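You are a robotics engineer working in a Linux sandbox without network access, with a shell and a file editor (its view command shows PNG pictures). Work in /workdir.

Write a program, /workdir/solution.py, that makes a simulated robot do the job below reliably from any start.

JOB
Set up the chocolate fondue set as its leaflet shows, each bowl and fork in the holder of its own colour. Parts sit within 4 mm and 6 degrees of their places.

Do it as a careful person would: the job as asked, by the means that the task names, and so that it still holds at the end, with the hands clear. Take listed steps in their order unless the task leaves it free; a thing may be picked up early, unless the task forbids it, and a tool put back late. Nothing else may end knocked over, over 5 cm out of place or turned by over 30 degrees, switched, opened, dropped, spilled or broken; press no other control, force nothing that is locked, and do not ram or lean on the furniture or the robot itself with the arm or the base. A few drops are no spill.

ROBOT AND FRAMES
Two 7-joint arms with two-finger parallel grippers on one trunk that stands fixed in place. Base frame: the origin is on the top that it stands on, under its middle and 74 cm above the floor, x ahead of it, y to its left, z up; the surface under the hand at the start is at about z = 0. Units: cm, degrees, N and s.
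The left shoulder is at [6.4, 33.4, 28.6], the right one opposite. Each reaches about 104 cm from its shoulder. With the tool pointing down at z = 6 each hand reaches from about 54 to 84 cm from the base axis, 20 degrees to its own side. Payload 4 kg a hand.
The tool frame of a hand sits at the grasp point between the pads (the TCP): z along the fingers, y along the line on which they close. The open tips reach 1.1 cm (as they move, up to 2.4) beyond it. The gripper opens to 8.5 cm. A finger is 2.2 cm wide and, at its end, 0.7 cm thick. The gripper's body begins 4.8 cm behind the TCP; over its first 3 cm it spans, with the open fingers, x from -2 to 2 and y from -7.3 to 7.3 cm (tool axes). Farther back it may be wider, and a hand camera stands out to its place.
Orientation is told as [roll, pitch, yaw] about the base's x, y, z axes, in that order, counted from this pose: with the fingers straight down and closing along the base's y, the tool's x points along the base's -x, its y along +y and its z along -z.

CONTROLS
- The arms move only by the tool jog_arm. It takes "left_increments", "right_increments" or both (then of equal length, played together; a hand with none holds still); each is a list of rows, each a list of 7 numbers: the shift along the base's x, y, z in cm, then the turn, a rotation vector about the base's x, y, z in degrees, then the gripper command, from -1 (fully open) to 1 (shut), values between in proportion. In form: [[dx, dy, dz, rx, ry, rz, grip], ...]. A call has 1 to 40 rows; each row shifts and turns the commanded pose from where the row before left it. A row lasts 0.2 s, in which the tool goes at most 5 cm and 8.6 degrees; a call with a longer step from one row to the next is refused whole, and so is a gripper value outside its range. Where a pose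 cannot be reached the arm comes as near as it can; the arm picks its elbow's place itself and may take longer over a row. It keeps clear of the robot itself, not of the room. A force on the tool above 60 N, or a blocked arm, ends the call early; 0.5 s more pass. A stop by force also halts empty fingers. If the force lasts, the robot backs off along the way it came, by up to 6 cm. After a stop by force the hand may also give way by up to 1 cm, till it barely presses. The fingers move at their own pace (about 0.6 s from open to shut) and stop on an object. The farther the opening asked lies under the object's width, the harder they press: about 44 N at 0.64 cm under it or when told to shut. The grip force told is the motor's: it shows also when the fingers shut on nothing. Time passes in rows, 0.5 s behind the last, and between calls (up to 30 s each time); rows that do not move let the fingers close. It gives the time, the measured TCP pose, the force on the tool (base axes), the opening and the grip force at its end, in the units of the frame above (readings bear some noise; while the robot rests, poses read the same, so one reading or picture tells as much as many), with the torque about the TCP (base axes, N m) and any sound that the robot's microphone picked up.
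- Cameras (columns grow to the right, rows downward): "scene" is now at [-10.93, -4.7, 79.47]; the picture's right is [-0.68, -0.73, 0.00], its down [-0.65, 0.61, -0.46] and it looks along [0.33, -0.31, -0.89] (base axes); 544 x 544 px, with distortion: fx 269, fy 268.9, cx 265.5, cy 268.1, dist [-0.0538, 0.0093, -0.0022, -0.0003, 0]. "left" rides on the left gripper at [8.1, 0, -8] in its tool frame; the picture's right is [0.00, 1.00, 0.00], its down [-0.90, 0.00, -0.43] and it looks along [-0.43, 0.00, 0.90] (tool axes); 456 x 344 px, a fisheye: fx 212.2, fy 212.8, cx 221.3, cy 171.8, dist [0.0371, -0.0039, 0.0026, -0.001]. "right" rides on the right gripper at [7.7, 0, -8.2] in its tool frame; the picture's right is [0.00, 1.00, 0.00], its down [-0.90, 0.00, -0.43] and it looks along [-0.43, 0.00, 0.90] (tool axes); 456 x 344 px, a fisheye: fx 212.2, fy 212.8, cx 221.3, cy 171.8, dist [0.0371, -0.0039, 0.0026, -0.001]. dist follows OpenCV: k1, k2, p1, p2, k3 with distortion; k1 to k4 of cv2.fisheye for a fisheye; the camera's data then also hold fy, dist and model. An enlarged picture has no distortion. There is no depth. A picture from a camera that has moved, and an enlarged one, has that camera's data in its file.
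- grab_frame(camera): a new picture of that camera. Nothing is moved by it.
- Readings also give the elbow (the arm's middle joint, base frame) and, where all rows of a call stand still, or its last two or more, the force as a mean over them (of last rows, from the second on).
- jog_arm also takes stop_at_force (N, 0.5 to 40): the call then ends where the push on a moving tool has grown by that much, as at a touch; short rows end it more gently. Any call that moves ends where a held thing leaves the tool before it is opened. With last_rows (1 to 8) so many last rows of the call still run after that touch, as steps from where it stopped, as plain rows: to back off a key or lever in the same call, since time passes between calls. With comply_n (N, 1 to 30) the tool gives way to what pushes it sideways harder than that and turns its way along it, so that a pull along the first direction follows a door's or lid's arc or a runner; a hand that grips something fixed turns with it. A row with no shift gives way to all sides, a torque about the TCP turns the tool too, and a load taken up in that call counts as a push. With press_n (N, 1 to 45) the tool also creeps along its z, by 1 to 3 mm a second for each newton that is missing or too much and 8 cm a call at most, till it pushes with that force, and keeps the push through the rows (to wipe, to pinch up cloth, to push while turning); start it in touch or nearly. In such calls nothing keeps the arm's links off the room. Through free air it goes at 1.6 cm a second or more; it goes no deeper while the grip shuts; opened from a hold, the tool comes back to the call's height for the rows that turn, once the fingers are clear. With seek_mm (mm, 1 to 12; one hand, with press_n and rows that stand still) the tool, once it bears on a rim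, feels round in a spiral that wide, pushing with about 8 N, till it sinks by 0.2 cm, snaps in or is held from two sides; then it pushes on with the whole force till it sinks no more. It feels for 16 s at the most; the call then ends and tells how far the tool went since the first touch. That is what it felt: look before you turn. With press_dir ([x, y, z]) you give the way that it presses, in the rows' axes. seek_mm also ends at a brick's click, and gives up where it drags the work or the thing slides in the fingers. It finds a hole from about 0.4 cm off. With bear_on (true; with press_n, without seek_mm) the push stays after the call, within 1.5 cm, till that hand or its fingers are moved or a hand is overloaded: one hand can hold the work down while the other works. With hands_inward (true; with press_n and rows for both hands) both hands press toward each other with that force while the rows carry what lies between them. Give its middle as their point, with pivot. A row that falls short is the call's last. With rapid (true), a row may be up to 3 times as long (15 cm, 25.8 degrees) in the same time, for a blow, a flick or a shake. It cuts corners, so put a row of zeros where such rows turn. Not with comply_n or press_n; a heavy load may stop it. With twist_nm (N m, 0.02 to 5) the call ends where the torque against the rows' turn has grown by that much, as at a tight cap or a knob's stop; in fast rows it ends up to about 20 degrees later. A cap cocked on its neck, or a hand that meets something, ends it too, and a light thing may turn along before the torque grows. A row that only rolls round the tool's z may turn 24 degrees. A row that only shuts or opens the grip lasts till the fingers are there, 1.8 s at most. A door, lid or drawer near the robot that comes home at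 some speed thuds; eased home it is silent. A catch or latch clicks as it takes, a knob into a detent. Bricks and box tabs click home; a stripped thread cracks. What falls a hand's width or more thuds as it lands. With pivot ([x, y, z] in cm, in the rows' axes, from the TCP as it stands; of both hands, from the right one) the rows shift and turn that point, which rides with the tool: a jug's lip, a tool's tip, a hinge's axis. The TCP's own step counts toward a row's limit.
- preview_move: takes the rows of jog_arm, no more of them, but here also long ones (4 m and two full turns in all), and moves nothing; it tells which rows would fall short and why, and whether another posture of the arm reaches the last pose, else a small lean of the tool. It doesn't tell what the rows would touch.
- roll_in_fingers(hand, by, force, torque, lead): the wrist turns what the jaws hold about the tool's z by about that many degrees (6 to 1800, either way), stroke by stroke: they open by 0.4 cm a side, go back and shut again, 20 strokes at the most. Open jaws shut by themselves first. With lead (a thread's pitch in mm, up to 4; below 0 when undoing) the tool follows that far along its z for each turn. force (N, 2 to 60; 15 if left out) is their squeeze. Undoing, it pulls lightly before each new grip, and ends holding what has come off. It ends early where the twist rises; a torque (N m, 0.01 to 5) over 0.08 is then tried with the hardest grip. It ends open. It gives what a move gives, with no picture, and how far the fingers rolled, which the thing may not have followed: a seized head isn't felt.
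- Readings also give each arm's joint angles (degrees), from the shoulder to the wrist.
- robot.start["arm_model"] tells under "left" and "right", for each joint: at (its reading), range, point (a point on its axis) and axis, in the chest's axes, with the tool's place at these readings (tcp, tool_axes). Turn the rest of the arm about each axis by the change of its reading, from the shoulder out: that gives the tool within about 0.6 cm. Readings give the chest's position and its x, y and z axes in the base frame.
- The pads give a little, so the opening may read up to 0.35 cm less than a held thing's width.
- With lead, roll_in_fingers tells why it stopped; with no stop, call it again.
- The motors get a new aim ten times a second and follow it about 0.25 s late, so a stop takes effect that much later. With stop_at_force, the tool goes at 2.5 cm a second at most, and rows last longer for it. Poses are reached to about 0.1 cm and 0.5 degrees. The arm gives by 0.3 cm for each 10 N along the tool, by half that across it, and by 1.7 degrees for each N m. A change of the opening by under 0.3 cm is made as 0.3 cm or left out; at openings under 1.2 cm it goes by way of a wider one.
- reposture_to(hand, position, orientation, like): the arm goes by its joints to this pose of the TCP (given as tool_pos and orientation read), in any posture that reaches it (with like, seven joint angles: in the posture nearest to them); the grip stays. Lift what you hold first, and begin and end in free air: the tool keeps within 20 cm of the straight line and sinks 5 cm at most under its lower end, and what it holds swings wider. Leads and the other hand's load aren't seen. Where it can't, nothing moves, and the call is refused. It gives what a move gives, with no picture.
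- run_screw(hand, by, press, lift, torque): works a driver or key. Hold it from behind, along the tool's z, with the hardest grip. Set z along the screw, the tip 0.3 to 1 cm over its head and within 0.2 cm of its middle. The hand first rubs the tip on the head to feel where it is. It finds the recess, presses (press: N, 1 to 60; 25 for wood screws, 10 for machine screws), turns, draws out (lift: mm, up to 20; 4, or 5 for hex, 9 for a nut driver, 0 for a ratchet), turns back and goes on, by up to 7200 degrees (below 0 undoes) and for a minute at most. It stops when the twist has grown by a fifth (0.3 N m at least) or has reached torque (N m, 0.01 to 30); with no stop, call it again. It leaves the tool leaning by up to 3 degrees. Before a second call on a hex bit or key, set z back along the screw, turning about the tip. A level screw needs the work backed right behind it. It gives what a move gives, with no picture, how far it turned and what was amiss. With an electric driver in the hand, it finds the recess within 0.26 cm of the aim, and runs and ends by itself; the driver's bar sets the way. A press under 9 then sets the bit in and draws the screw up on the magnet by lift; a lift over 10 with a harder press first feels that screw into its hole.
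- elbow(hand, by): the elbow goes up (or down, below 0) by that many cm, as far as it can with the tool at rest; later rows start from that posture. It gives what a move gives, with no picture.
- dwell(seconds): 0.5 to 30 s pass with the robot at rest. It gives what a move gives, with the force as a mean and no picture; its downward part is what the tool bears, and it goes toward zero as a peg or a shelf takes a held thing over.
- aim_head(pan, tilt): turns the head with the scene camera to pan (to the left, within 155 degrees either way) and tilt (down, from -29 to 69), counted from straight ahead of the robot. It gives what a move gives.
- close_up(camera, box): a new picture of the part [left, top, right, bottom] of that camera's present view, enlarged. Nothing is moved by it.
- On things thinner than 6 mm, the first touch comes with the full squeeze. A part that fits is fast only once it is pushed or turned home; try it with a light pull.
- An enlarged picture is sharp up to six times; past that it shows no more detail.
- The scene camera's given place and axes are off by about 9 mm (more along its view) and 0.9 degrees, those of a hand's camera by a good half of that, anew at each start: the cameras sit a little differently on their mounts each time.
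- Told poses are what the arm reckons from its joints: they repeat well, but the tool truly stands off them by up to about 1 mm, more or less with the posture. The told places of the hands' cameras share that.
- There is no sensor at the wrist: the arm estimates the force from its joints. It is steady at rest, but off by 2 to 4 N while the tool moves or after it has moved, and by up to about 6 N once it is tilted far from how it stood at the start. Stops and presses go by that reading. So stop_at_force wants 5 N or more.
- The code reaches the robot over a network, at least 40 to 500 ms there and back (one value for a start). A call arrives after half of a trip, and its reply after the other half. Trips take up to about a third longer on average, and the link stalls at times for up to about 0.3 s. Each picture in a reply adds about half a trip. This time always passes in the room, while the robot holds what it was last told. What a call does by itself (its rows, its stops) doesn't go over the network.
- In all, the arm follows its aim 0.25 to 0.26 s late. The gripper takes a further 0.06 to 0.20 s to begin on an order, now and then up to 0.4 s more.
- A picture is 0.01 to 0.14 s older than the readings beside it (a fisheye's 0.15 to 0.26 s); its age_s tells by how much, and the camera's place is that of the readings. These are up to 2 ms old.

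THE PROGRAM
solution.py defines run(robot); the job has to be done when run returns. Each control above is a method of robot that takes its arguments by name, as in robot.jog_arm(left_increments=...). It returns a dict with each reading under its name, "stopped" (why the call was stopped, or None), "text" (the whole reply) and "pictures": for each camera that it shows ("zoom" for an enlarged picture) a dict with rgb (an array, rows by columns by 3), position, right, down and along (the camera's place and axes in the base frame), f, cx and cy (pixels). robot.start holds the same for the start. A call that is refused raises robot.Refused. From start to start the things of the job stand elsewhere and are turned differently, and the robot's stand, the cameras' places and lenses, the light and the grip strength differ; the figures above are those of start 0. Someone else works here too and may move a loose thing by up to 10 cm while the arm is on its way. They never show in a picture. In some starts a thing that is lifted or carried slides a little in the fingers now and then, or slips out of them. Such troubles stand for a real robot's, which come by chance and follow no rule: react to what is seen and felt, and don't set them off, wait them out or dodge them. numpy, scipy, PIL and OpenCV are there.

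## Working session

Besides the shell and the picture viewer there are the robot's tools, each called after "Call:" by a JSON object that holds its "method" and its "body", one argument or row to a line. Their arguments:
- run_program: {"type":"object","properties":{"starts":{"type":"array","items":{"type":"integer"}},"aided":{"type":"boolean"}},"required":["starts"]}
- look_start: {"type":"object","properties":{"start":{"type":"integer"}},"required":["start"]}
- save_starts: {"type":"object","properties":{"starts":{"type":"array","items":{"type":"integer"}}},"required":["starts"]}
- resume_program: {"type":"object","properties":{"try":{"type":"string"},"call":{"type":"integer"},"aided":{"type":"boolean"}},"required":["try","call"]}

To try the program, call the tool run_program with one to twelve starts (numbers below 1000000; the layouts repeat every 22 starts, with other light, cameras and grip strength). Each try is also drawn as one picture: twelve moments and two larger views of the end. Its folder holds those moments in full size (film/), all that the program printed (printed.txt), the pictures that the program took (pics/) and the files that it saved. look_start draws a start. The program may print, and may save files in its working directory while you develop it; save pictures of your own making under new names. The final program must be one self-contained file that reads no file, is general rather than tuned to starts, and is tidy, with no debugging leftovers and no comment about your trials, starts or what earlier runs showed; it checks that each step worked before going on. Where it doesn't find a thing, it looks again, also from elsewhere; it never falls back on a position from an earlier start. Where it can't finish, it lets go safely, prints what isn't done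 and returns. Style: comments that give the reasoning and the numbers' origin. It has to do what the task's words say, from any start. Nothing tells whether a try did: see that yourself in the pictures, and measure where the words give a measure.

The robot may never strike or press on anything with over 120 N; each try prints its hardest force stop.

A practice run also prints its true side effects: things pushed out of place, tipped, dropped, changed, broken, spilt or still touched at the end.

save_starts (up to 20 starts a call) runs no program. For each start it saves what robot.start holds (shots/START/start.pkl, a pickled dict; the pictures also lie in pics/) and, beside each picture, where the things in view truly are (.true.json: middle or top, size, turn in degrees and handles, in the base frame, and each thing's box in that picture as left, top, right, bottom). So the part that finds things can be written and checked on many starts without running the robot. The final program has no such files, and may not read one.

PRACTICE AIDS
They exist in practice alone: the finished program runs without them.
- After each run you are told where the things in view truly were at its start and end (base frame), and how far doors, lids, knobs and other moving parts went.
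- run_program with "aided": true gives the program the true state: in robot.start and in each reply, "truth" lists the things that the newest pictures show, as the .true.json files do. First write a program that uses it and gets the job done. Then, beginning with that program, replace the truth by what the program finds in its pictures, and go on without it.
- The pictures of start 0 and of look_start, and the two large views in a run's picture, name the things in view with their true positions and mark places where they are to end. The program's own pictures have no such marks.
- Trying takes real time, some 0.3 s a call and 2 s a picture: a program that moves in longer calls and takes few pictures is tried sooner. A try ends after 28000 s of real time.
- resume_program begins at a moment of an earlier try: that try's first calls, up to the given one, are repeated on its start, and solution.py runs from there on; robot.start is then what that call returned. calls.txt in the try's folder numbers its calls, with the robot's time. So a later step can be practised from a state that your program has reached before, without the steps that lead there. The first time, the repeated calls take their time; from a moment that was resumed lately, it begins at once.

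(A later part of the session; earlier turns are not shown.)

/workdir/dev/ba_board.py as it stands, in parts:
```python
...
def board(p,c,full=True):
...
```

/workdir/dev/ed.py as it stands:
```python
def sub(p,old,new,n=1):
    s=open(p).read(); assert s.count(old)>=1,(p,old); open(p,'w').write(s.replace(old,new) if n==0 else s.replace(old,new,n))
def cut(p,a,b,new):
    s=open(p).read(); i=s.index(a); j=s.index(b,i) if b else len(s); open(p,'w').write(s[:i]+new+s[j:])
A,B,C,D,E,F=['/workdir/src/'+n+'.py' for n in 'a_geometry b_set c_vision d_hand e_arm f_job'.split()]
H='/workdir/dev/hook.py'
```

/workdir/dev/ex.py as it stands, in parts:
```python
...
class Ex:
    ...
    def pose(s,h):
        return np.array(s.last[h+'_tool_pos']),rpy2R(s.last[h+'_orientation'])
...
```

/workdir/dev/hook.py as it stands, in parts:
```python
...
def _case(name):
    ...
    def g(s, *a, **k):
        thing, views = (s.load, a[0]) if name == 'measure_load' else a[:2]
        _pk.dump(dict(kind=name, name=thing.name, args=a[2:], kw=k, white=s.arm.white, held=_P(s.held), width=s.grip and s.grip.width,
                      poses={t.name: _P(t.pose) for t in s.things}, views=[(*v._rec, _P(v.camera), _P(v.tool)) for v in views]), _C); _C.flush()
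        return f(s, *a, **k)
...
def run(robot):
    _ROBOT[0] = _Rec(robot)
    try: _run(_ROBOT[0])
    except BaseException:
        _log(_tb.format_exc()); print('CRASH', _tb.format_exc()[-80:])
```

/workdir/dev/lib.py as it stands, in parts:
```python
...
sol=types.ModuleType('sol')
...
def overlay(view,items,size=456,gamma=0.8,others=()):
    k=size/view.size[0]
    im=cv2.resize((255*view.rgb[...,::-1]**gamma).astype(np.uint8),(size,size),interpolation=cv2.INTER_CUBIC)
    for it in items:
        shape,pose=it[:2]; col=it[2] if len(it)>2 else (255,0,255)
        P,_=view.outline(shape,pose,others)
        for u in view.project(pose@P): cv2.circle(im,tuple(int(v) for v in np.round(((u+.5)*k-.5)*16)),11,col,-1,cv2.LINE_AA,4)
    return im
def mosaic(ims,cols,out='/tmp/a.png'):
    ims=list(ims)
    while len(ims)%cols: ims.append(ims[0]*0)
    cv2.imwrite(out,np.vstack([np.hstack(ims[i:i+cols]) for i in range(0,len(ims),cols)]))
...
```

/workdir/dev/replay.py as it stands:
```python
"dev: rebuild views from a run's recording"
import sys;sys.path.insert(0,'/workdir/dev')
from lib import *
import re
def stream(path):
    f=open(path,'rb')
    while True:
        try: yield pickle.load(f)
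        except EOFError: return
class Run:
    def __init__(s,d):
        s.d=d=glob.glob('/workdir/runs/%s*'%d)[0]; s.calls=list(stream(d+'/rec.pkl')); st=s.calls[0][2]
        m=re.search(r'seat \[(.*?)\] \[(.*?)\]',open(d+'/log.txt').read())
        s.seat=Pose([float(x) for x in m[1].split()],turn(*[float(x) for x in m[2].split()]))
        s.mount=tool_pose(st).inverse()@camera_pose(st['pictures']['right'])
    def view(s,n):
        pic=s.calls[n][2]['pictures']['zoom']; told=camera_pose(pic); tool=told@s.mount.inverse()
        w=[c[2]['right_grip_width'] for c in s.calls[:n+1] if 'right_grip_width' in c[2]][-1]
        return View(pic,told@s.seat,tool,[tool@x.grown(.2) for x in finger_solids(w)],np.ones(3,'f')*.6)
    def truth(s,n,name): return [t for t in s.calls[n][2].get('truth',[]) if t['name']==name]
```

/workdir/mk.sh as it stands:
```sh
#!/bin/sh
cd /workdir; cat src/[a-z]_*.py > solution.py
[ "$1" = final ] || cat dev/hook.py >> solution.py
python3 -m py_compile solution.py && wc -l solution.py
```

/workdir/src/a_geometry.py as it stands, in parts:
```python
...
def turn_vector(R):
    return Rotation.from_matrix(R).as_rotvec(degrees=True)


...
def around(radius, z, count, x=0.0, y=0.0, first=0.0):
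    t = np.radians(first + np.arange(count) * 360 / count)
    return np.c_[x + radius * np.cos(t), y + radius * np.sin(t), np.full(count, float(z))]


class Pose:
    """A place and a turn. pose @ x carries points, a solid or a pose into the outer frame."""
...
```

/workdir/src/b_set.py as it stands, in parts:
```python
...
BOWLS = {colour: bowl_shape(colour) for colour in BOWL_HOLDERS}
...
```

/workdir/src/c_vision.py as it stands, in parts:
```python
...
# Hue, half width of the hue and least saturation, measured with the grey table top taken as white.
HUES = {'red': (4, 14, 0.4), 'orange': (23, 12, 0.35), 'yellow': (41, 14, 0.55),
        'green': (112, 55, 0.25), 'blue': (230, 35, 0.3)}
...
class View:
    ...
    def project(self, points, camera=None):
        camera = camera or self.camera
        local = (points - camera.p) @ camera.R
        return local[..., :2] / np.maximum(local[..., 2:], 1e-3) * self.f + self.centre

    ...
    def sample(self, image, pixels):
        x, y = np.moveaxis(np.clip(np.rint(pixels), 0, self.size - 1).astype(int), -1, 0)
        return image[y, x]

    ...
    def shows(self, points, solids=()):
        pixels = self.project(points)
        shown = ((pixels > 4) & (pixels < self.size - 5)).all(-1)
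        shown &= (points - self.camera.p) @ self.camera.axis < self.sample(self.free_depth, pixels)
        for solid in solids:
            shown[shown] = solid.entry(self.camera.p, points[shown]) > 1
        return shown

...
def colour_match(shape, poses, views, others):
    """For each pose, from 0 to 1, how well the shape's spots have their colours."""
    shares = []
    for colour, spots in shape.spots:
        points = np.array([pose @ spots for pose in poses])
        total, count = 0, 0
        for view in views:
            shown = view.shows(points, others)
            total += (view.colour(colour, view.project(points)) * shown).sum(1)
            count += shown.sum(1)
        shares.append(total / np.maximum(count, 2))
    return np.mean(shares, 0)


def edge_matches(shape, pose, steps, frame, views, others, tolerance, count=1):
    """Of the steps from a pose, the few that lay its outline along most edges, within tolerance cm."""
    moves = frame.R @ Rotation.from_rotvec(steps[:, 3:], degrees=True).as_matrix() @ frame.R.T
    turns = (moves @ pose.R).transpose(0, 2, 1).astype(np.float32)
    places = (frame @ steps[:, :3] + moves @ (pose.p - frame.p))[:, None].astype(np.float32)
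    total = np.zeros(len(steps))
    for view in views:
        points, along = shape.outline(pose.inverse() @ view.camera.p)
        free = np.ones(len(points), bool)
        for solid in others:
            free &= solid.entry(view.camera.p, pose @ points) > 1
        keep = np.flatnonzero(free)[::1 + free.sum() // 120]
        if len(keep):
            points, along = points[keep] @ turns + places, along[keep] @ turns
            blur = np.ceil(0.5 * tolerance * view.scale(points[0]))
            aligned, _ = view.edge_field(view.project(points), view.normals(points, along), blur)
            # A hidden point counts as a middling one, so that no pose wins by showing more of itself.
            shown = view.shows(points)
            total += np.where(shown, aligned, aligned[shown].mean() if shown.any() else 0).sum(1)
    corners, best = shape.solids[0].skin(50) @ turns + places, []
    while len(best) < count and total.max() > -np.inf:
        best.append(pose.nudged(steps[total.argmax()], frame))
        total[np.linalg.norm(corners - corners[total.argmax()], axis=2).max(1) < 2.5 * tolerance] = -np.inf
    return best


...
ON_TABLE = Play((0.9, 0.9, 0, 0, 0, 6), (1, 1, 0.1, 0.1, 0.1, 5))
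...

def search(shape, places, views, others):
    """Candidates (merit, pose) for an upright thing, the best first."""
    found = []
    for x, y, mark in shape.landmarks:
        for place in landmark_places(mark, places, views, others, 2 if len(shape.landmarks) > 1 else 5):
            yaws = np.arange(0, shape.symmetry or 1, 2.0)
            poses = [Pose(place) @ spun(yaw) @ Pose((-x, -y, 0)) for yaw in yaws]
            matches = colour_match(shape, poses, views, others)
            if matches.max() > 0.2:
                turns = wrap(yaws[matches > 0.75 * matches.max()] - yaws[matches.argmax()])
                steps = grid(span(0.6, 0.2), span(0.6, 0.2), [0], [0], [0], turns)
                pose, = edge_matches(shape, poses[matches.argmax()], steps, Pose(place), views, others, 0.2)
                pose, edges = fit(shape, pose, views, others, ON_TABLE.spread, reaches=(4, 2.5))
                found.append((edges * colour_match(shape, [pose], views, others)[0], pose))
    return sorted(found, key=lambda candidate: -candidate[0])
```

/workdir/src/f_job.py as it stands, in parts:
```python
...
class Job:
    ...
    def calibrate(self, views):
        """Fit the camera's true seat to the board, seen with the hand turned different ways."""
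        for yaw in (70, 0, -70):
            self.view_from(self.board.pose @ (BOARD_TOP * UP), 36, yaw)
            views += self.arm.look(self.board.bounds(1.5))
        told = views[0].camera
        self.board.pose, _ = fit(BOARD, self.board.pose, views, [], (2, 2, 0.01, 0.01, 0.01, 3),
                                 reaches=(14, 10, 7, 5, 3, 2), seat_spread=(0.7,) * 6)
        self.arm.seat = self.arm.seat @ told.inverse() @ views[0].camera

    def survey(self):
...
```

Call:
{"method": "run_program", "body": {
  "starts": [0,2,3,4,5,6],
  "aided": true
}}

```text
start 0: the program ran to its end; ended at 68 s after 28 calls; force stops 0; side effects: none; picture: runs/013_start0/film.png
truly, at the start (base frame, cm): fondue board middle [23.8, -40.6, 3.8], turned 93.0 degrees; burner cup middle [4.6, -45.6, 1.1], turned 67.0 degrees; tea light middle [41.6, -47.3, 0.8], turned 64.0 degrees; stand leg middle [19.3, -21.0, 4.6], turned 90.0 degrees; stand leg middle [19.3, -16.0, 4.6], turned 90.0 degrees; stand leg middle [19.3, -11.0, 4.6], turned 90.0 degrees; pot ring middle [22.8, -72.9, 0.9], turned 89.0 degrees; fondue pot middle [8.5, -65.2, 3.3], turned -16.0 degrees; fondue pot lid middle [37.9, -62.5, 1.8], turned -77.0 degrees; green dip bowl middle [35.2, -7.9, 1.6], turned 144.0 degrees; green fondue fork middle [14.6, -18.3, 8.5], turned 90.0 degrees; yellow dip bowl middle [42.2, -36.5, 1.6], turned -42.0 degrees; yellow fondue fork middle [14.6, -13.7, 8.5], turned 90.0 degrees; red dip bowl middle [39.3, -17.7, 1.6], turned 55.0 degrees; red fondue fork middle [14.5, -9.1, 8.5], turned 90.0 degrees; blue dip bowl middle [1.6, -14.4, 1.6], turned 84.0 degrees
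truly, at the end (base frame, cm): fondue board middle [23.8, -40.6, 3.8], turned 93.0 degrees; burner cup middle [4.6, -45.6, 1.1], turned 67.0 degrees; tea light middle [41.6, -47.3, 0.8], turned 64.0 degrees; stand leg middle [19.3, -21.0, 4.6], turned 90.0 degrees; stand leg middle [19.3, -16.0, 4.6], turned 90.0 degrees; stand leg middle [19.3, -11.0, 4.6], turned 90.0 degrees; pot ring middle [22.8, -72.9, 0.9], turned 89.0 degrees; fondue pot middle [8.5, -65.2, 3.3], turned -16.0 degrees; fondue pot lid middle [37.9, -62.5, 1.8], turned -77.0 degrees; green dip bowl middle [35.2, -7.9, 1.6], turned 144.0 degrees; green fondue fork middle [14.6, -18.3, 8.5], turned 90.0 degrees; yellow dip bowl middle [42.2, -36.5, 1.6], turned -42.0 degrees; yellow fondue fork middle [14.6, -13.7, 8.5], turned 90.0 degrees; red dip bowl middle [39.3, -17.7, 1.6], turned 55.0 degrees; red fondue fork middle [14.5, -9.1, 8.5], turned 90.0 degrees; blue dip bowl middle [1.6, -14.4, 1.6], turned 84.0 degrees
CRASH r: Can't pickle <class '<run_path>.Play'>: import of module '<run_path>' failed

start 2: the program ran to its end; ended at 66 s after 28 calls; force stops 0; side effects: none; picture: runs/013_start2/film.png
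truly, at the start (base frame, cm): fondue board middle [28.6, -51.5, 3.8], turned 90.0 degrees; burner cup middle [33.6, -73.0, 1.1], turned 91.0 degrees; tea light middle [12.9, -62.8, 0.8], turned -6.0 degrees; stand leg middle [19.6, -31.0, 4.6], turned 90.0 degrees; stand leg middle [19.6, -26.0, 4.6], turned 90.0 degrees; stand leg middle [19.6, -21.0, 4.6], turned 90.0 degrees; pot ring middle [22.7, -81.2, 0.9], turned 90.0 degrees; fondue pot middle [8.4, -74.7, 3.3], turned -2.0 degrees; fondue pot lid middle [38.1, -84.6, 1.8], turned 56.0 degrees; green dip bowl middle [40.4, -25.9, 1.6], turned 114.0 degrees; green fondue fork middle [14.9, -28.3, 8.5], turned 90.0 degrees; yellow dip bowl middle [31.6, -23.2, 1.6], turned -61.0 degrees; yellow fondue fork middle [14.9, -23.7, 8.5], turned 90.0 degrees; red dip bowl middle [7.8, -43.1, 1.6], turned -146.0 degrees; red fondue fork middle [14.9, -19.1, 8.5], turned 90.0 degrees; blue dip bowl middle [27.1, -32.7, 1.6], turned -129.0 degrees
truly, at the end (base frame, cm): fondue board middle [28.6, -51.5, 3.8], turned 90.0 degrees; burner cup middle [33.6, -73.0, 1.1], turned 91.0 degrees; tea light middle [12.9, -62.8, 0.8], turned -6.0 degrees; stand leg middle [19.6, -31.0, 4.6], turned 90.0 degrees; stand leg middle [19.6, -26.0, 4.6], turned 90.0 degrees; stand leg middle [19.6, -21.0, 4.6], turned 90.0 degrees; pot ring middle [22.7, -81.2, 0.9], turned 90.0 degrees; fondue pot middle [8.4, -74.7, 3.3], turned -2.0 degrees; fondue pot lid middle [38.1, -84.6, 1.8], turned 56.0 degrees; green dip bowl middle [40.4, -25.9, 1.6], turned 114.0 degrees; green fondue fork middle [14.9, -28.3, 8.5], turned 90.0 degrees; yellow dip bowl middle [31.6, -23.2, 1.6], turned -61.0 degrees; yellow fondue fork middle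 [14.9, -23.7, 8.5], turned 90.0 degrees; red dip bowl middle [7.8, -43.1, 1.6], turned -146.0 degrees; red fondue fork middle [14.9, -19.1, 8.5], turned 90.0 degrees; blue dip bowl middle [27.1, -32.7, 1.6], turned -129.0 degrees
CRASH r: Can't pickle <class '<run_path>.Play'>: import of module '<run_path>' failed

start 3: the program ran to its end; ended at 54 s after 25 calls; force stops 0; side effects: none; picture: runs/013_start3/film.png
truly, at the start (base frame, cm): fondue board middle [23.4, -51.2, 3.8], turned 89.0 degrees; burner cup middle [5.3, -44.4, 1.1], turned -31.0 degrees; tea light middle [42.2, -62.5, 0.8], turned -157.0 degrees; stand leg middle [19.6, -31.0, 4.6], turned 90.0 degrees; stand leg middle [19.6, -26.0, 4.6], turned 90.0 degrees; stand leg middle [19.6, -21.0, 4.6], turned 90.0 degrees; pot ring middle [23.5, -77.6, 0.9], turned 97.0 degrees; fondue pot middle [8.3, -74.5, 3.3], turned 4.0 degrees; fondue pot lid middle [38.5, -81.5, 1.8], turned -95.0 degrees; green dip bowl middle [40.4, -50.5, 1.6], turned 45.0 degrees; green fondue fork middle [14.9, -28.3, 8.5], turned 90.0 degrees; yellow dip bowl middle [39.7, -18.0, 1.6], turned -61.0 degrees; yellow fondue fork middle [14.9, -23.7, 8.5], turned 90.0 degrees; red dip bowl middle [37.5, -28.7, 1.6], turned -104.0 degrees; red fondue fork middle [14.9, -19.1, 8.5], turned 90.0 degrees; blue dip bowl middle [27.8, -12.6, 1.6], turned -164.0 degrees
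truly, at the end (base frame, cm): fondue board middle [23.4, -51.2, 3.8], turned 89.0 degrees; burner cup middle [5.3, -44.4, 1.1], turned -31.0 degrees; tea light middle [42.2, -62.5, 0.8], turned -157.0 degrees; stand leg middle [19.6, -31.0, 4.6], turned 90.0 degrees; stand leg middle [19.6, -26.0, 4.6], turned 90.0 degrees; stand leg middle [19.6, -21.0, 4.6], turned 90.0 degrees; pot ring middle [23.5, -77.6, 0.9], turned 97.0 degrees; fondue pot middle [8.3, -74.5, 3.3], turned 4.0 degrees; fondue pot lid middle [38.5, -81.5, 1.8], turned -95.0 degrees; green dip bowl middle [40.4, -50.5, 1.6], turned 45.0 degrees; green fondue fork middle [14.9, -28.3, 8.5], turned 90.0 degrees; yellow dip bowl middle [39.7, -18.0, 1.6], turned -61.0 degrees; yellow fondue fork middle [14.9, -23.7, 8.5], turned 90.0 degrees; red dip bowl middle [37.5, -28.7, 1.6], turned -104.0 degrees; red fondue fork middle [14.9, -19.1, 8.5], turned 90.0 degrees; blue dip bowl middle [27.8, -12.6, 1.6], turned -164.0 degrees
CRASH  {thing.name} was not found')
<run_path>.Setback: the yellow bowl was not found

start 4: the program ran to its end; ended at 64 s after 28 calls; force stops 0; side effects: none; picture: runs/013_start4/film.png
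truly, at the start (base frame, cm): fondue board middle [25.0, -31.5, 3.8], turned 90.0 degrees; burner cup middle [40.4, -38.5, 1.1], turned -22.0 degrees; tea light middle [25.6, -49.9, 0.8], turned 80.0 degrees; stand leg middle [19.2, -9.4, 4.6], turned 80.0 degrees; stand leg middle [20.1, -4.5, 4.6], turned 80.0 degrees; stand leg middle [20.9, 0.4, 4.6], turned 80.0 degrees; pot ring middle [22.7, -61.2, 0.9], turned 90.0 degrees; fondue pot middle [8.4, -57.0, 3.3], turned -3.0 degrees; fondue pot lid middle [38.1, -56.5, 1.8], turned 104.0 degrees; green dip bowl middle [34.9, -4.1, 1.6], turned 60.0 degrees; green fondue fork middle [15.0, -5.9, 8.5], turned 80.0 degrees; yellow dip bowl middle [41.9, -20.3, 1.6], turned 49.0 degrees; yellow fondue fork middle [15.8, -1.4, 8.5], turned 80.0 degrees; red dip bowl middle [32.0, 6.3, 1.6], turned 11.0 degrees; red fondue fork middle [16.6, 3.1, 8.5], turned 80.0 degrees; blue dip bowl middle [5.1, -21.0, 1.6], turned 72.0 degrees
truly, at the end (base frame, cm): fondue board middle [25.0, -31.5, 3.8], turned 90.0 degrees; burner cup middle [40.4, -38.5, 1.1], turned -22.0 degrees; tea light middle [25.6, -49.9, 0.8], turned 80.0 degrees; stand leg middle [19.2, -9.4, 4.6], turned 80.0 degrees; stand leg middle [20.1, -4.5, 4.6], turned 80.0 degrees; stand leg middle [20.9, 0.4, 4.6], turned 80.0 degrees; pot ring middle [22.7, -61.2, 0.9], turned 90.0 degrees; fondue pot middle [8.4, -57.0, 3.3], turned -3.0 degrees; fondue pot lid middle [38.1, -56.5, 1.8], turned 104.0 degrees; green dip bowl middle [34.9, -4.1, 1.6], turned 60.0 degrees; green fondue fork middle [15.0, -5.9, 8.5], turned 80.0 degrees; yellow dip bowl middle [41.9, -20.3, 1.6], turned 49.0 degrees; yellow fondue fork middle [15.8, -1.4, 8.5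], turned 80.0 degrees; red dip bowl middle [32.0, 6.3, 1.6], turned 11.0 degrees; red fondue fork middle [16.6, 3.1, 8.5], turned 80.0 degrees; blue dip bowl middle [5.1, -21.0, 1.6], turned 72.0 degrees
CRASH r: Can't pickle <class '<run_path>.Play'>: import of module '<run_path>' failed

start 5: the program ran to its end; ended at 65 s after 28 calls; force stops 0; side effects: none; picture: runs/013_start5/film.png
truly, at the start (base frame, cm): fondue board middle [25.0, -31.5, 3.8], turned 90.0 degrees; burner cup middle [32.3, -50.2, 1.1], turned 88.0 degrees; tea light middle [23.5, -48.9, 0.8], turned 117.0 degrees; stand leg middle [17.0, -7.8, 4.6], turned 85.0 degrees; stand leg middle [17.5, -2.8, 4.6], turned 85.0 degrees; stand leg middle [17.9, 2.2, 4.6], turned 85.0 degrees; pot ring middle [20.9, -61.4, 0.9], turned 90.0 degrees; fondue pot middle [7.1, -55.1, 3.3], turned -3.0 degrees; fondue pot lid middle [39.4, -65.4, 1.8], turned 169.0 degrees; green dip bowl middle [6.7, -23.6, 1.6], turned 107.0 degrees; green fondue fork middle [12.5, -4.6, 8.5], turned 85.0 degrees; yellow dip bowl middle [41.0, -24.4, 1.6], turned -18.0 degrees; yellow fondue fork middle [13.0, 0.0, 8.5], turned 85.0 degrees; red dip bowl middle [33.2, -9.3, 1.6], turned -83.0 degrees; red fondue fork middle [13.4, 4.5, 8.5], turned 85.0 degrees; blue dip bowl middle [29.4, 1.5, 1.6], turned -136.0 degrees
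truly, at the end (base frame, cm): fondue board middle [25.0, -31.5, 3.8], turned 90.0 degrees; burner cup middle [32.3, -50.2, 1.1], turned 88.0 degrees; tea light middle [23.5, -48.9, 0.8], turned 117.0 degrees; stand leg middle [17.0, -7.8, 4.6], turned 85.0 degrees; stand leg middle [17.5, -2.8, 4.6], turned 85.0 degrees; stand leg middle [17.9, 2.2, 4.6], turned 85.0 degrees; pot ring middle [20.9, -61.4, 0.9], turned 90.0 degrees; fondue pot middle [7.1, -55.1, 3.3], turned -3.0 degrees; fondue pot lid middle [39.4, -65.4, 1.8], turned 169.0 degrees; green dip bowl middle [6.7, -23.6, 1.6], turned 107.0 degrees; green fondue fork middle [12.5, -4.6, 8.5], turned 85.0 degrees; yellow dip bowl middle [41.0, -24.4, 1.6], turned -18.0 degrees; yellow fondue fork middle [13.0, 0.0, 8.5], turned 85.0 degrees; red dip bowl middle [33.2, -9.3, 1.6], turned -83.0 degrees; red fondue fork middle [13.4, 4.5, 8.5], turned 85.0 degrees; blue dip bowl middle [29.4, 1.5, 1.6], turned -136.0 degrees
CRASH r: Can't pickle <class '<run_path>.Play'>: import of module '<run_path>' failed

start 6: the program ran to its end; ended at 70 s after 28 calls; force stops 0; side effects: none; picture: runs/013_start6/film.png
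truly, at the start (base frame, cm): fondue board middle [25.0, -41.5, 3.8], turned 90.0 degrees; burner cup middle [5.6, -49.6, 1.1], turned -61.0 degrees; tea light middle [40.0, -39.5, 0.8], turned 26.0 degrees; stand leg middle [16.4, -17.4, 4.6], turned 87.0 degrees; stand leg middle [16.7, -12.4, 4.6], turned 87.0 degrees; stand leg middle [16.9, -7.4, 4.6], turned 87.0 degrees; pot ring middle [23.7, -68.5, 0.9], turned 104.0 degrees; fondue pot middle [7.6, -65.5, 3.3], turned -178.0 degrees; fondue pot lid middle [40.5, -64.6, 1.8], turned 165.0 degrees; green dip bowl middle [38.6, -22.6, 1.6], turned 134.0 degrees; green fondue fork middle [11.8, -14.5, 8.5], turned 87.0 degrees; yellow dip bowl middle [32.1, -12.8, 1.6], turned 65.0 degrees; yellow fondue fork middle [12.0, -9.9, 8.5], turned 87.0 degrees; red dip bowl middle [29.5, -21.6, 1.6], turned 32.0 degrees; red fondue fork middle [12.3, -5.3, 8.5], turned 87.0 degrees; blue dip bowl middle [36.9, -3.8, 1.6], turned 129.0 degrees
truly, at the end (base frame, cm): fondue board middle [25.0, -41.5, 3.8], turned 90.0 degrees; burner cup middle [5.6, -49.6, 1.1], turned -61.0 degrees; tea light middle [40.0, -39.5, 0.8], turned 26.0 degrees; stand leg middle [16.4, -17.4, 4.6], turned 87.0 degrees; stand leg middle [16.7, -12.4, 4.6], turned 87.0 degrees; stand leg middle [16.9, -7.4, 4.6], turned 87.0 degrees; pot ring middle [23.7, -68.5, 0.9], turned 104.0 degrees; fondue pot middle [7.6, -65.5, 3.3], turned -178.0 degrees; fondue pot lid middle [40.5, -64.6, 1.8], turned 165.0 degrees; green dip bowl middle [38.6, -22.6, 1.6], turned 134.0 degrees; green fondue fork middle [11.8, -14.5, 8.5], turned 87.0 degrees; yellow dip bowl middle [32.1, -12.8, 1.6], turned 65.0 degrees; yellow fondue fork middle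 [12.0, -9.9, 8.5], turned 87.0 degrees; red dip bowl middle [29.5, -21.6, 1.6], turned 32.0 degrees; red fondue fork middle [12.3, -5.3, 8.5], turned 87.0 degrees; blue dip bowl middle [36.9, -3.8, 1.6], turned 129.0 degrees
CRASH r: Can't pickle <class '<run_path>.Play'>: import of module '<run_path>' failed
```

```bash
cd /workdir; for d in runs/013*; do echo $d; grep -E 'DROP|REFIND|Setback|Error|^==' $d/log.txt | cut -c1-150 | awk '/^==/{last=$2" "$3" "$4; next} {print "   ["last"]", $0}'; done; df -h /workdir | tail -1
```

```text
runs/013_start0
   [burner cup #25] _pickle.PicklingError: Can't pickle <class '<run_path>.Play'>: import of module '<run_path>' failed
runs/013_start2
   [burner cup #25] _pickle.PicklingError: Can't pickle <class '<run_path>.Play'>: import of module '<run_path>' failed
runs/013_start3
   []     raise Setback(f'the {thing.name} was not found')
   [] <run_path>.Setback: the yellow bowl was not found
runs/013_start4
   [burner cup #25] _pickle.PicklingError: Can't pickle <class '<run_path>.Play'>: import of module '<run_path>' failed
runs/013_start5
   [burner cup #25] _pickle.PicklingError: Can't pickle <class '<run_path>.Play'>: import of module '<run_path>' failed
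runs/013_start6
   [burner cup #25] _pickle.PicklingError: Can't pickle <class '<run_path>.Play'>: import of module '<run_path>' failed
/dev/vda        252G  2.1G   80G   3% /
```

```bash
cd /workdir; sed -i 's/args=a\[2:\], kw=k/args=[tuple(x) if isinstance(x, tuple) else x for x in a[2:]], kw=k/' dev/hook.py; grep -E 'find|seat' runs/013_start3/log.txt | cut -c1-140
cat >> dev/replay.py <<'EOF'
class Player:
    "plays a recording back to the program, as long as it makes the same calls"
    class Refused(Exception): pass
    def __init__(s,d): s.run=Run(d); s.start=s.run.calls[0][2]; s.n=0
    def __getattr__(s,name):
        def call(**k):
            s.n+=1
            if s.n>=len(s.run.calls) or s.run.calls[s.n][0]!=name: raise EOFError((s.n,name))
            return s.run.calls[s.n][2]
        return call
EOF
cat > /tmp/c4.py <<'EOF'
import sys;sys.path.insert(0,'/workdir/dev')
from replay import *
r=Run('013_start3'); V=[r.view(n) for n,c in enumerate(r.calls) if c[0]=='close_up']
mosaic([overlay(v,[(BOWLS['yellow'],Pose((39.7,-18,0.1)))],400,1) for v in V],4)
p=Pose((39.7,-18,0.1))
for v in V:
    P=p@around(2.5,3.15,12)
    if v.shows(P).all(): print(cv2.cvtColor(v.sample(v.rgb,v.project(P))[None],cv2.COLOR_RGB2HSV)[0].mean(0), np.median(v.rgb.reshape(-1,3),0))
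EOF
python3 /tmp/c4.py
```

```text
  find board True [ 23.76 -51.22  -0.69] tilt 0.2 vs truth [ 0.35 -0.01 -0.69] tilt 0 foot 0.0 yaw 1 cpu 0.9
  seat [ 0.01  0.32 -0.4 ] [-0.04  0.21 -0.22] board [ 23.44 -51.3   -0.69] vs truth [ 0.03 -0.09 -0.69] tilt 0 foot 0.0 yaw 0
  find rack True [ 19.63 -25.99   0.03] tilt 0.0  cpu 2.5
  find lid True [ 38.61 -81.5   -0.48] tilt 0.0 vs truth [ 0.11  0.01 -0.48] tilt 0 foot 0.0 yaw -172 cpu 1.1
  find pot True [  8.55 -72.    -0.33] tilt 0.0 vs truth [ 0.39  0.15 -0.33] tilt 0 foot 0.0 yaw -1 cpu 3.3
  find green bowl True [ 40.46 -50.59  -0.6 ] tilt 0.0 vs truth [ 0.05 -0.09 -0.6 ] tilt 0 foot 0.0 yaw 46 cpu 1.2
  find yellow bowl False None  cpu 1.0
[34.46  0.49  0.72] [0.75 0.68 0.61]
[38.06  0.28  0.84] [0.63 0.57 0.51]
[37.49  0.45  0.78] [0.64 0.58 0.52]
[39.75  0.53  0.76] [0.62 0.57 0.53]
```

View /tmp/a.png

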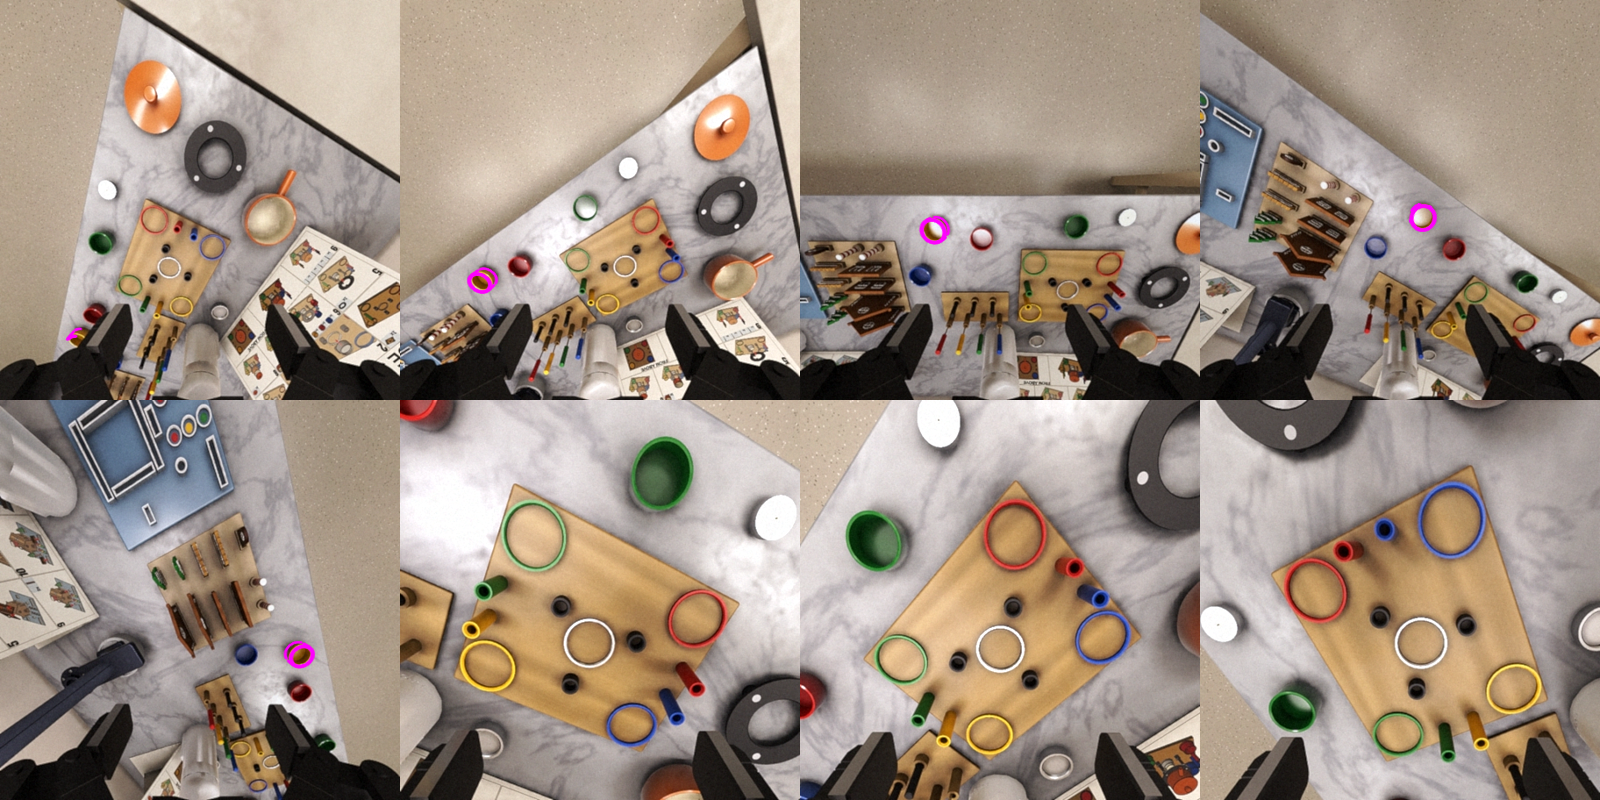

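```bash
cd /workdir; python3 - <<'EOF'
import sys;sys.path.insert(0,'dev')
from ed import *
cut(C,"    shares = []\n    for colour, spots in shape.spots","def edge_matches",'''    shares = []
    for colour, spots in shape.spots:
        points = np.array([pose @ spots for pose in poses])
        shown = np.array([view.shows(points, others) for view in views])
        totals = (np.array([view.colour(colour, view.project(points)) for view in views]) * shown).sum(2)
        # Glare bleaches a thing in some views, so the best view counts as much as all together.
        best = (totals / np.maximum(shown.sum(2), 0.6 * len(spots))).max(0)
        shares.append((best + totals.sum(0) / np.maximum(shown.sum((0, 2)), 2)) / 2)
    return np.mean(shares, 0)


''')
sub(C,"others, ON_TABLE.spread, reaches=(4, 2.5))","others, UPRIGHT, reaches=(4, 2.5))")
sub(C,"def search(","UPRIGHT = (1, 1, 0.002, 0.002, 0.002, 5)    # the spread of a fit that keeps a thing flat on the table\n\n\ndef search(")
sub(F,"""views, [],
                          ON_TABLE.spread)""","views, [], UPRIGHT)")
sub(F,"(2, 2, 0.01, 0.01, 0.01, 3)","UPRIGHT")
sub(C,"'yellow': (41, 14, 0.55)","'yellow': (41, 14, 0.5)")
EOF
cat > /tmp/sv.py <<'EOF'
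import sys;sys.path.insert(0,'/workdir/dev')
from replay import *
_s=sol.search; M=[]
def s2(*a):
    c=_s(*a); far=[m for m,p in c if np.linalg.norm(p.p-c[0][1].p)>2]; M.append('%d/%d'%(100*c[0][0] if c else 0,100*max(far,default=0))); return c
sol.search=s2
for d in sys.argv[1:]:
    r=Player(d); r.n=1; j=Job(r); M.clear()
    try: j.survey()
    except Exception as e: print(repr(e))
    print(d,*M,j.arm.seat.p,turn_vector(j.arm.seat.R),j.board.pose.p)
EOF
(python3 /tmp/sv.py 013_start0 013_start2 013_start3 > /tmp/p1.txt 2>&1 & python3 /tmp/sv.py 013_start4 013_start5 013_start6 > /tmp/p2.txt 2>&1; wait); cat /tmp/p1.txt /tmp/p2.txt | cut -c1-300; ./mk.sh
```

```text
013_start0 46/4 27/6 74/25 73/21 54/8 65/0 51/5 62/7 68/0 85/14 65/19 [ 0.39  0.39 -0.55] [ 0.13 -0.34  0.03] [ 23.8  -40.64  -0.  ]
013_start2 67/4 32/4 86/20 80/18 56/11 53/9 67/0 71/11 71/0 85/58 75/24 [-0.16 -0.35 -0.18] [-0.17  0.1  -0.1 ] [ 28.68 -51.55  -0.  ]
013_start3 26/3 28/4 77/16 70/15 64/10 45/9 52/8 60/0 71/9 79/15 69/16 [ 0.04  0.61 -1.03] [-0.06  0.18 -0.27] [ 23.43 -51.3   -0.  ]
013_start4 56/5 32/4 74/22 65/10 56/8 59/0 60/11 72/0 65/0 83/60 75/19 [-0.28  0.09 -0.58] [ 0.25  0.03 -0.51] [ 25.02 -31.5   -0.  ]
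013_start5 55/3 29/2 70/0 61/10 57/8 63/0 56/8 59/11 61/0 78/46 62/17 [-0.39 -0.04  0.01] [-0.04  0.42 -0.29] [ 24.94 -31.48   0.  ]
013_start6 46/2 32/7 77/14 74/21 55/5 50/7 62/5 63/8 68/0 85/11 61/19 [-0.18  0.22 -0.38] [-0.08  0.07  0.14] [ 24.97 -41.52  -0.  ]
1294 solution.py
```

Call:
{"method": "run_program", "body": {
  "starts": [0,2,3,4,5,6],
  "aided": true
}}

```text
start 0: the program ran to its end; ended at 535 s after 325 calls; force stops 0; side effects: fondue fork blue is still touched; picture: runs/014_start0/film.png
truly, at the start (base frame, cm): fondue board middle [23.8, -40.6, 3.8], turned 93.0 degrees; burner cup middle [4.6, -45.6, 1.1], turned 67.0 degrees; tea light middle [41.6, -47.3, 0.8], turned 64.0 degrees; stand leg middle [19.3, -21.0, 4.6], turned 90.0 degrees; stand leg middle [19.3, -16.0, 4.6], turned 90.0 degrees; stand leg middle [19.3, -11.0, 4.6], turned 90.0 degrees; pot ring middle [22.8, -72.9, 0.9], turned 89.0 degrees; fondue pot middle [8.5, -65.2, 3.3], turned -16.0 degrees; fondue pot lid middle [37.9, -62.5, 1.8], turned -77.0 degrees; green dip bowl middle [35.2, -7.9, 1.6], turned 144.0 degrees; green fondue fork middle [14.6, -18.3, 8.5], turned 90.0 degrees; yellow dip bowl middle [42.2, -36.5, 1.6], turned -42.0 degrees; yellow fondue fork middle [14.6, -13.7, 8.5], turned 90.0 degrees; red dip bowl middle [39.3, -17.7, 1.6], turned 55.0 degrees; red fondue fork middle [14.5, -9.1, 8.5], turned 90.0 degrees; blue dip bowl middle [1.6, -14.4, 1.6], turned 84.0 degrees
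truly, at the end (base frame, cm): fondue board middle [23.8, -40.6, 3.8], turned 93.0 degrees; burner cup middle [23.9, -40.6, 2.7], turned 120.0 degrees; tea light middle [23.9, -40.7, 3.8], turned 60.0 degrees; stand leg middle [26.2, -36.0, 5.4], turned 64.0 degrees; stand leg middle [18.6, -40.9, 5.4], turned 43.0 degrees; stand leg middle [26.7, -45.0, 5.4], turned 43.0 degrees; pot ring middle [23.8, -40.6, 8.8], turned 93.0 degrees; fondue pot middle [26.3, -40.5, 12.4], turned 93.0 degrees; fondue pot lid middle [23.8, -40.6, 16.9], turned -48.0 degrees; green dip bowl middle [30.9, -30.7, 3.2], turned -130.0 degrees; green fondue fork middle [14.6, -18.3, 8.5], turned 90.0 degrees; yellow dip bowl middle [15.9, -31.5, 3.2], turned -39.0 degrees; yellow fondue fork middle [14.6, -13.7, 8.5], turned 90.0 degrees; red dip bowl middle [31.9, -49.8, 3.2], turned 9.0 degrees; red fondue fork middle [14.5, -9.1, 8.5], turned 90.0 degrees; blue dip bowl middle [16.9, -50.6, 3.2], turned -143.0 degrees
blue fork it does not go in
CRASH ^^^^
  File "solution.py", line 1168, in refind
    raise SystemExit
SystemExit

start 2: the program ran to its end; ended at 577 s after 350 calls; force stops 0; side effects: none; picture: runs/014_start2/film.png
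truly, at the start (base frame, cm): fondue board middle [28.6, -51.5, 3.8], turned 90.0 degrees; burner cup middle [33.6, -73.0, 1.1], turned 91.0 degrees; tea light middle [12.9, -62.8, 0.8], turned -6.0 degrees; stand leg middle [19.6, -31.0, 4.6], turned 90.0 degrees; stand leg middle [19.6, -26.0, 4.6], turned 90.0 degrees; stand leg middle [19.6, -21.0, 4.6], turned 90.0 degrees; pot ring middle [22.7, -81.2, 0.9], turned 90.0 degrees; fondue pot middle [8.4, -74.7, 3.3], turned -2.0 degrees; fondue pot lid middle [38.1, -84.6, 1.8], turned 56.0 degrees; green dip bowl middle [40.4, -25.9, 1.6], turned 114.0 degrees; green fondue fork middle [14.9, -28.3, 8.5], turned 90.0 degrees; yellow dip bowl middle [31.6, -23.2, 1.6], turned -61.0 degrees; yellow fondue fork middle [14.9, -23.7, 8.5], turned 90.0 degrees; red dip bowl middle [7.8, -43.1, 1.6], turned -146.0 degrees; red fondue fork middle [14.9, -19.1, 8.5], turned 90.0 degrees; blue dip bowl middle [27.1, -32.7, 1.6], turned -129.0 degrees
truly, at the end (base frame, cm): fondue board middle [28.6, -51.5, 3.8], turned 90.0 degrees; stand leg middle [31.2, -47.0, 5.4], turned 47.0 degrees; stand leg middle [23.4, -51.5, 5.4], turned 30.0 degrees; stand leg middle [31.2, -56.0, 5.4], turned 63.0 degrees; pot ring middle [28.6, -51.6, 8.8], turned 90.0 degrees; fondue pot middle [31.0, -51.5, 12.4], turned 90.0 degrees; fondue pot lid middle [28.5, -51.5, 16.9], turned 73.0 degrees; green dip bowl middle [36.2, -42.1, 3.2], turned 118.0 degrees; green fondue fork middle [30.3, -40.0, 9.3], turned 39.0 degrees; yellow dip bowl middle [21.2, -42.0, 3.2], turned -50.0 degrees; yellow fondue fork middle [26.7, -40.0, 9.4], turned 20.0 degrees; red dip bowl middle [36.1, -61.1, 3.2], turned -95.0 degrees; red fondue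 fork middle [30.4, -63.1, 9.4], turned -21.0 degrees; blue dip bowl middle [21.0, -61.0, 3.2], turned 51.0 degrees; blue fondue fork middle [26.4, -62.4, 9.3], turned 40.0 degrees; fork stand middle [17.0, -25.9, 2.9], turned 90.0 degrees

start 3: the program ran to its end; ended at 743 s after 353 calls; force stops 0; side effects: none; picture: runs/014_start3/film.png
truly, at the start (base frame, cm): fondue board middle [23.4, -51.2, 3.8], turned 89.0 degrees; burner cup middle [5.3, -44.4, 1.1], turned -31.0 degrees; tea light middle [42.2, -62.5, 0.8], turned -157.0 degrees; stand leg middle [19.6, -31.0, 4.6], turned 90.0 degrees; stand leg middle [19.6, -26.0, 4.6], turned 90.0 degrees; stand leg middle [19.6, -21.0, 4.6], turned 90.0 degrees; pot ring middle [23.5, -77.6, 0.9], turned 97.0 degrees; fondue pot middle [8.3, -74.5, 3.3], turned 4.0 degrees; fondue pot lid middle [38.5, -81.5, 1.8], turned -95.0 degrees; green dip bowl middle [40.4, -50.5, 1.6], turned 45.0 degrees; green fondue fork middle [14.9, -28.3, 8.5], turned 90.0 degrees; yellow dip bowl middle [39.7, -18.0, 1.6], turned -61.0 degrees; yellow fondue fork middle [14.9, -23.7, 8.5], turned 90.0 degrees; red dip bowl middle [37.5, -28.7, 1.6], turned -104.0 degrees; red fondue fork middle [14.9, -19.1, 8.5], turned 90.0 degrees; blue dip bowl middle [27.8, -12.6, 1.6], turned -164.0 degrees
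truly, at the end (base frame, cm): fondue board middle [23.4, -51.2, 3.8], turned 89.0 degrees; burner cup middle [23.4, -51.2, 2.7], turned 13.0 degrees; tea light middle [23.5, -51.2, 3.8], turned -161.0 degrees; stand leg middle [26.0, -46.8, 5.4], turned 48.0 degrees; stand leg middle [18.1, -51.2, 5.4], turned 18.0 degrees; stand leg middle [25.9, -55.7, 5.4], turned 19.0 degrees; pot ring middle [23.4, -51.3, 8.8], turned 89.0 degrees; fondue pot middle [25.9, -51.3, 12.4], turned 89.0 degrees; fondue pot lid middle [23.5, -51.3, 16.9], turned -76.0 degrees; green dip bowl middle [31.1, -41.9, 3.2], turned 83.0 degrees; green fondue fork middle [25.1, -39.8, 9.3], turned 50.0 degrees; yellow dip bowl middle [16.1, -41.6, 3.2], turned -78.0 degrees; yellow fondue fork middle [22.0, -40.0, 9.4], turned 23.0 degrees; red dip bowl middle [30.8, -60.9, 3.2], turned -135.0 degrees; red fondue fork middle [25.1, -62.1, 9.3], turned 10.0 degrees; blue dip bowl middle [15.8, -60.7, 3.2], turned 124.0 degrees

start 4: the program ran to its end; ended at 618 s after 366 calls; force stops 0; side effects: none; picture: runs/014_start4/film.png
truly, at the start (base frame, cm): fondue board middle [25.0, -31.5, 3.8], turned 90.0 degrees; burner cup middle [40.4, -38.5, 1.1], turned -22.0 degrees; tea light middle [25.6, -49.9, 0.8], turned 80.0 degrees; stand leg middle [19.2, -9.4, 4.6], turned 80.0 degrees; stand leg middle [20.1, -4.5, 4.6], turned 80.0 degrees; stand leg middle [20.9, 0.4, 4.6], turned 80.0 degrees; pot ring middle [22.7, -61.2, 0.9], turned 90.0 degrees; fondue pot middle [8.4, -57.0, 3.3], turned -3.0 degrees; fondue pot lid middle [38.1, -56.5, 1.8], turned 104.0 degrees; green dip bowl middle [34.9, -4.1, 1.6], turned 60.0 degrees; green fondue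 fork middle [15.0, -5.9, 8.5], turned 80.0 degrees; yellow dip bowl middle [41.9, -20.3, 1.6], turned 49.0 degrees; yellow fondue fork middle [15.8, -1.4, 8.5], turned 80.0 degrees; red dip bowl middle [32.0, 6.3, 1.6], turned 11.0 degrees; red fondue fork middle [16.6, 3.1, 8.5], turned 80.0 degrees; blue dip bowl middle [5.1, -21.0, 1.6], turned 72.0 degrees
truly, at the end (base frame, cm): fondue board middle [25.0, -31.5, 3.8], turned 90.0 degrees; burner cup middle [25.1, -31.5, 2.7], turned -13.0 degrees; tea light middle [25.0, -31.5, 3.8], turned 146.0 degrees; stand leg middle [27.6, -27.0, 5.4], turned 91.0 degrees; stand leg middle [19.8, -31.5, 5.4], turned 90.0 degrees; stand leg middle [27.6, -36.0, 5.4], turned 61.0 degrees; pot ring middle [25.0, -31.5, 8.8], turned -150.0 degrees; fondue pot middle [27.6, -31.5, 12.4], turned 91.0 degrees; fondue pot lid middle [25.1, -31.5, 16.9], turned 140.0 degrees; green dip bowl middle [32.6, -22.0, 3.2], turned 37.0 degrees; green fondue fork middle [27.2, -20.0, 9.4], turned 41.0 degrees; yellow dip bowl middle [17.5, -22.0, 3.2], turned 63.0 degrees; yellow fondue fork middle [22.9, -20.2, 9.4], turned 50.0 degrees; red dip bowl middle [32.6, -41.0, 3.2], turned 62.0 degrees; red fondue fork middle [26.8, -43.0, 9.4], turned -9.0 degrees; blue dip bowl middle [17.5, -41.1, 3.2], turned -47.0 degrees
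pot the fingers did not close on it

start 5: the program ran to its end; ended at 615 s after 356 calls; force stops 0; side effects: none; picture: runs/014_start5/film.png
truly, at the start (base frame, cm): fondue board middle [25.0, -31.5, 3.8], turned 90.0 degrees; burner cup middle [32.3, -50.2, 1.1], turned 88.0 degrees; tea light middle [23.5, -48.9, 0.8], turned 117.0 degrees; stand leg middle [17.0, -7.8, 4.6], turned 85.0 degrees; stand leg middle [17.5, -2.8, 4.6], turned 85.0 degrees; stand leg middle [17.9, 2.2, 4.6], turned 85.0 degrees; pot ring middle [20.9, -61.4, 0.9], turned 90.0 degrees; fondue pot middle [7.1, -55.1, 3.3], turned -3.0 degrees; fondue pot lid middle [39.4, -65.4, 1.8], turned 169.0 degrees; green dip bowl middle [6.7, -23.6, 1.6], turned 107.0 degrees; green fondue fork middle [12.5, -4.6, 8.5], turned 85.0 degrees; yellow dip bowl middle [41.0, -24.4, 1.6], turned -18.0 degrees; yellow fondue fork middle [13.0, 0.0, 8.5], turned 85.0 degrees; red dip bowl middle [33.2, -9.3, 1.6], turned -83.0 degrees; red fondue fork middle [13.4, 4.5, 8.5], turned 85.0 degrees; blue dip bowl middle [29.4, 1.5, 1.6], turned -136.0 degrees
truly, at the end (base frame, cm): fondue board middle [25.0, -31.5, 3.8], turned 90.0 degrees; burner cup middle [25.0, -31.4, 2.7], turned 128.0 degrees; tea light middle [25.1, -31.5, 3.8], turned 176.0 degrees; stand leg middle [27.6, -27.0, 5.4], turned 89.0 degrees; stand leg middle [19.8, -31.5, 5.4], turned 89.0 degrees; stand leg middle [27.6, -36.0, 5.4], turned 79.0 degrees; pot ring middle [25.0, -31.5, 8.8], turned -150.0 degrees; fondue pot middle [27.5, -31.5, 12.4], turned 89.0 degrees; fondue pot lid middle [25.1, -31.5, 16.9], turned -146.0 degrees; green dip bowl middle [32.5, -22.0, 3.2], turned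 77.0 degrees; green fondue fork middle [27.2, -20.0, 9.4], turned 42.0 degrees; yellow dip bowl middle [17.5, -21.9, 3.2], turned -1.0 degrees; yellow fondue fork middle [22.9, -20.6, 9.4], turned 140.0 degrees; red dip bowl middle [32.5, -41.0, 3.2], turned -140.0 degrees; red fondue fork middle [26.8, -43.0, 9.3], turned -10.0 degrees; blue dip bowl middle [17.5, -41.0, 3.2], turned -178.0 degrees

start 6: the program ran to its end; ended at 628 s after 351 calls; force stops 0; side effects: none; picture: runs/014_start6/film.png
truly, at the start (base frame, cm): fondue board middle [25.0, -41.5, 3.8], turned 90.0 degrees; burner cup middle [5.6, -49.6, 1.1], turned -61.0 degrees; tea light middle [40.0, -39.5, 0.8], turned 26.0 degrees; stand leg middle [16.4, -17.4, 4.6], turned 87.0 degrees; stand leg middle [16.7, -12.4, 4.6], turned 87.0 degrees; stand leg middle [16.9, -7.4, 4.6], turned 87.0 degrees; pot ring middle [23.7, -68.5, 0.9], turned 104.0 degrees; fondue pot middle [7.6, -65.5, 3.3], turned -178.0 degrees; fondue pot lid middle [40.5, -64.6, 1.8], turned 165.0 degrees; green dip bowl middle [38.6, -22.6, 1.6], turned 134.0 degrees; green fondue fork middle [11.8, -14.5, 8.5], turned 87.0 degrees; yellow dip bowl middle [32.1, -12.8, 1.6], turned 65.0 degrees; yellow fondue fork middle [12.0, -9.9, 8.5], turned 87.0 degrees; red dip bowl middle [29.5, -21.6, 1.6], turned 32.0 degrees; red fondue fork middle [12.3, -5.3, 8.5], turned 87.0 degrees; blue dip bowl middle [36.9, -3.8, 1.6], turned 129.0 degrees
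truly, at the end (base frame, cm): fondue board middle [25.0, -41.5, 3.8], turned 90.0 degrees; burner cup middle [25.0, -41.5, 2.7], turned -23.0 degrees; tea light middle [25.0, -41.6, 3.8], turned 2.0 degrees; stand leg middle [27.6, -37.0, 5.4], turned 50.0 degrees; stand leg middle [19.8, -41.5, 5.4], turned 50.0 degrees; stand leg middle [27.6, -46.0, 5.4], turned 40.0 degrees; pot ring middle [25.0, -41.5, 8.8], turned 90.0 degrees; fondue pot middle [27.6, -41.5, 12.4], turned 90.0 degrees; fondue pot lid middle [25.0, -41.5, 16.9], turned -174.0 degrees; green dip bowl middle [32.5, -32.0, 3.2], turned 133.0 degrees; green fondue fork middle [27.2, -30.1, 9.4], turned 26.0 degrees; yellow dip bowl middle [17.5, -32.0, 3.2], turned 73.0 degrees; yellow fondue fork middle [22.9, -30.0, 9.4], turned 22.0 degrees; red dip bowl middle [32.5, -51.1, 3.2], turned -21.0 degrees; red fondue fork middle [26.7, -53.0, 9.4], turned -30.0 degrees; blue dip bowl middle [17.5, -51.1, 3.2], turned 96.0 degrees
blue fork the arm stopped short
lost
```

```bash
cd /workdir; cat > dev/sum.sh <<'EOF'
#!/bin/sh
for d in /workdir/runs/$1*; do echo $(basename $d) puts $(grep -c PUT $d/log.txt); grep -E 'DROP|REFIND|!! |Error|^==' $d/log.txt | cut -c1-170 | awk '/^==/{last=$2" "$3" "$4; next} {print "   ["last"]", $0}'; done
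EOF
chmod +x dev/sum.sh; dev/sum.sh 014
```

```text
014_start0 puts 12
   [blue fork #271]   !! Setback in put : it does not go in
014_start2 puts 16
014_start3 puts 16
014_start4 puts 16
   [pot #230 []   !! Setback in take : the fingers did not close on it
   [pot #230 []   REFIND pot True [([0.1, -58.5, 3.3], 0, [0.0, 6.6])]
014_start5 puts 16
014_start6 puts 15
   [blue fork #265]   DROP
   [blue fork #265]   !! Setback in travel : the arm stopped short
   [blue fork #265]   REFIND blue fork False []
```

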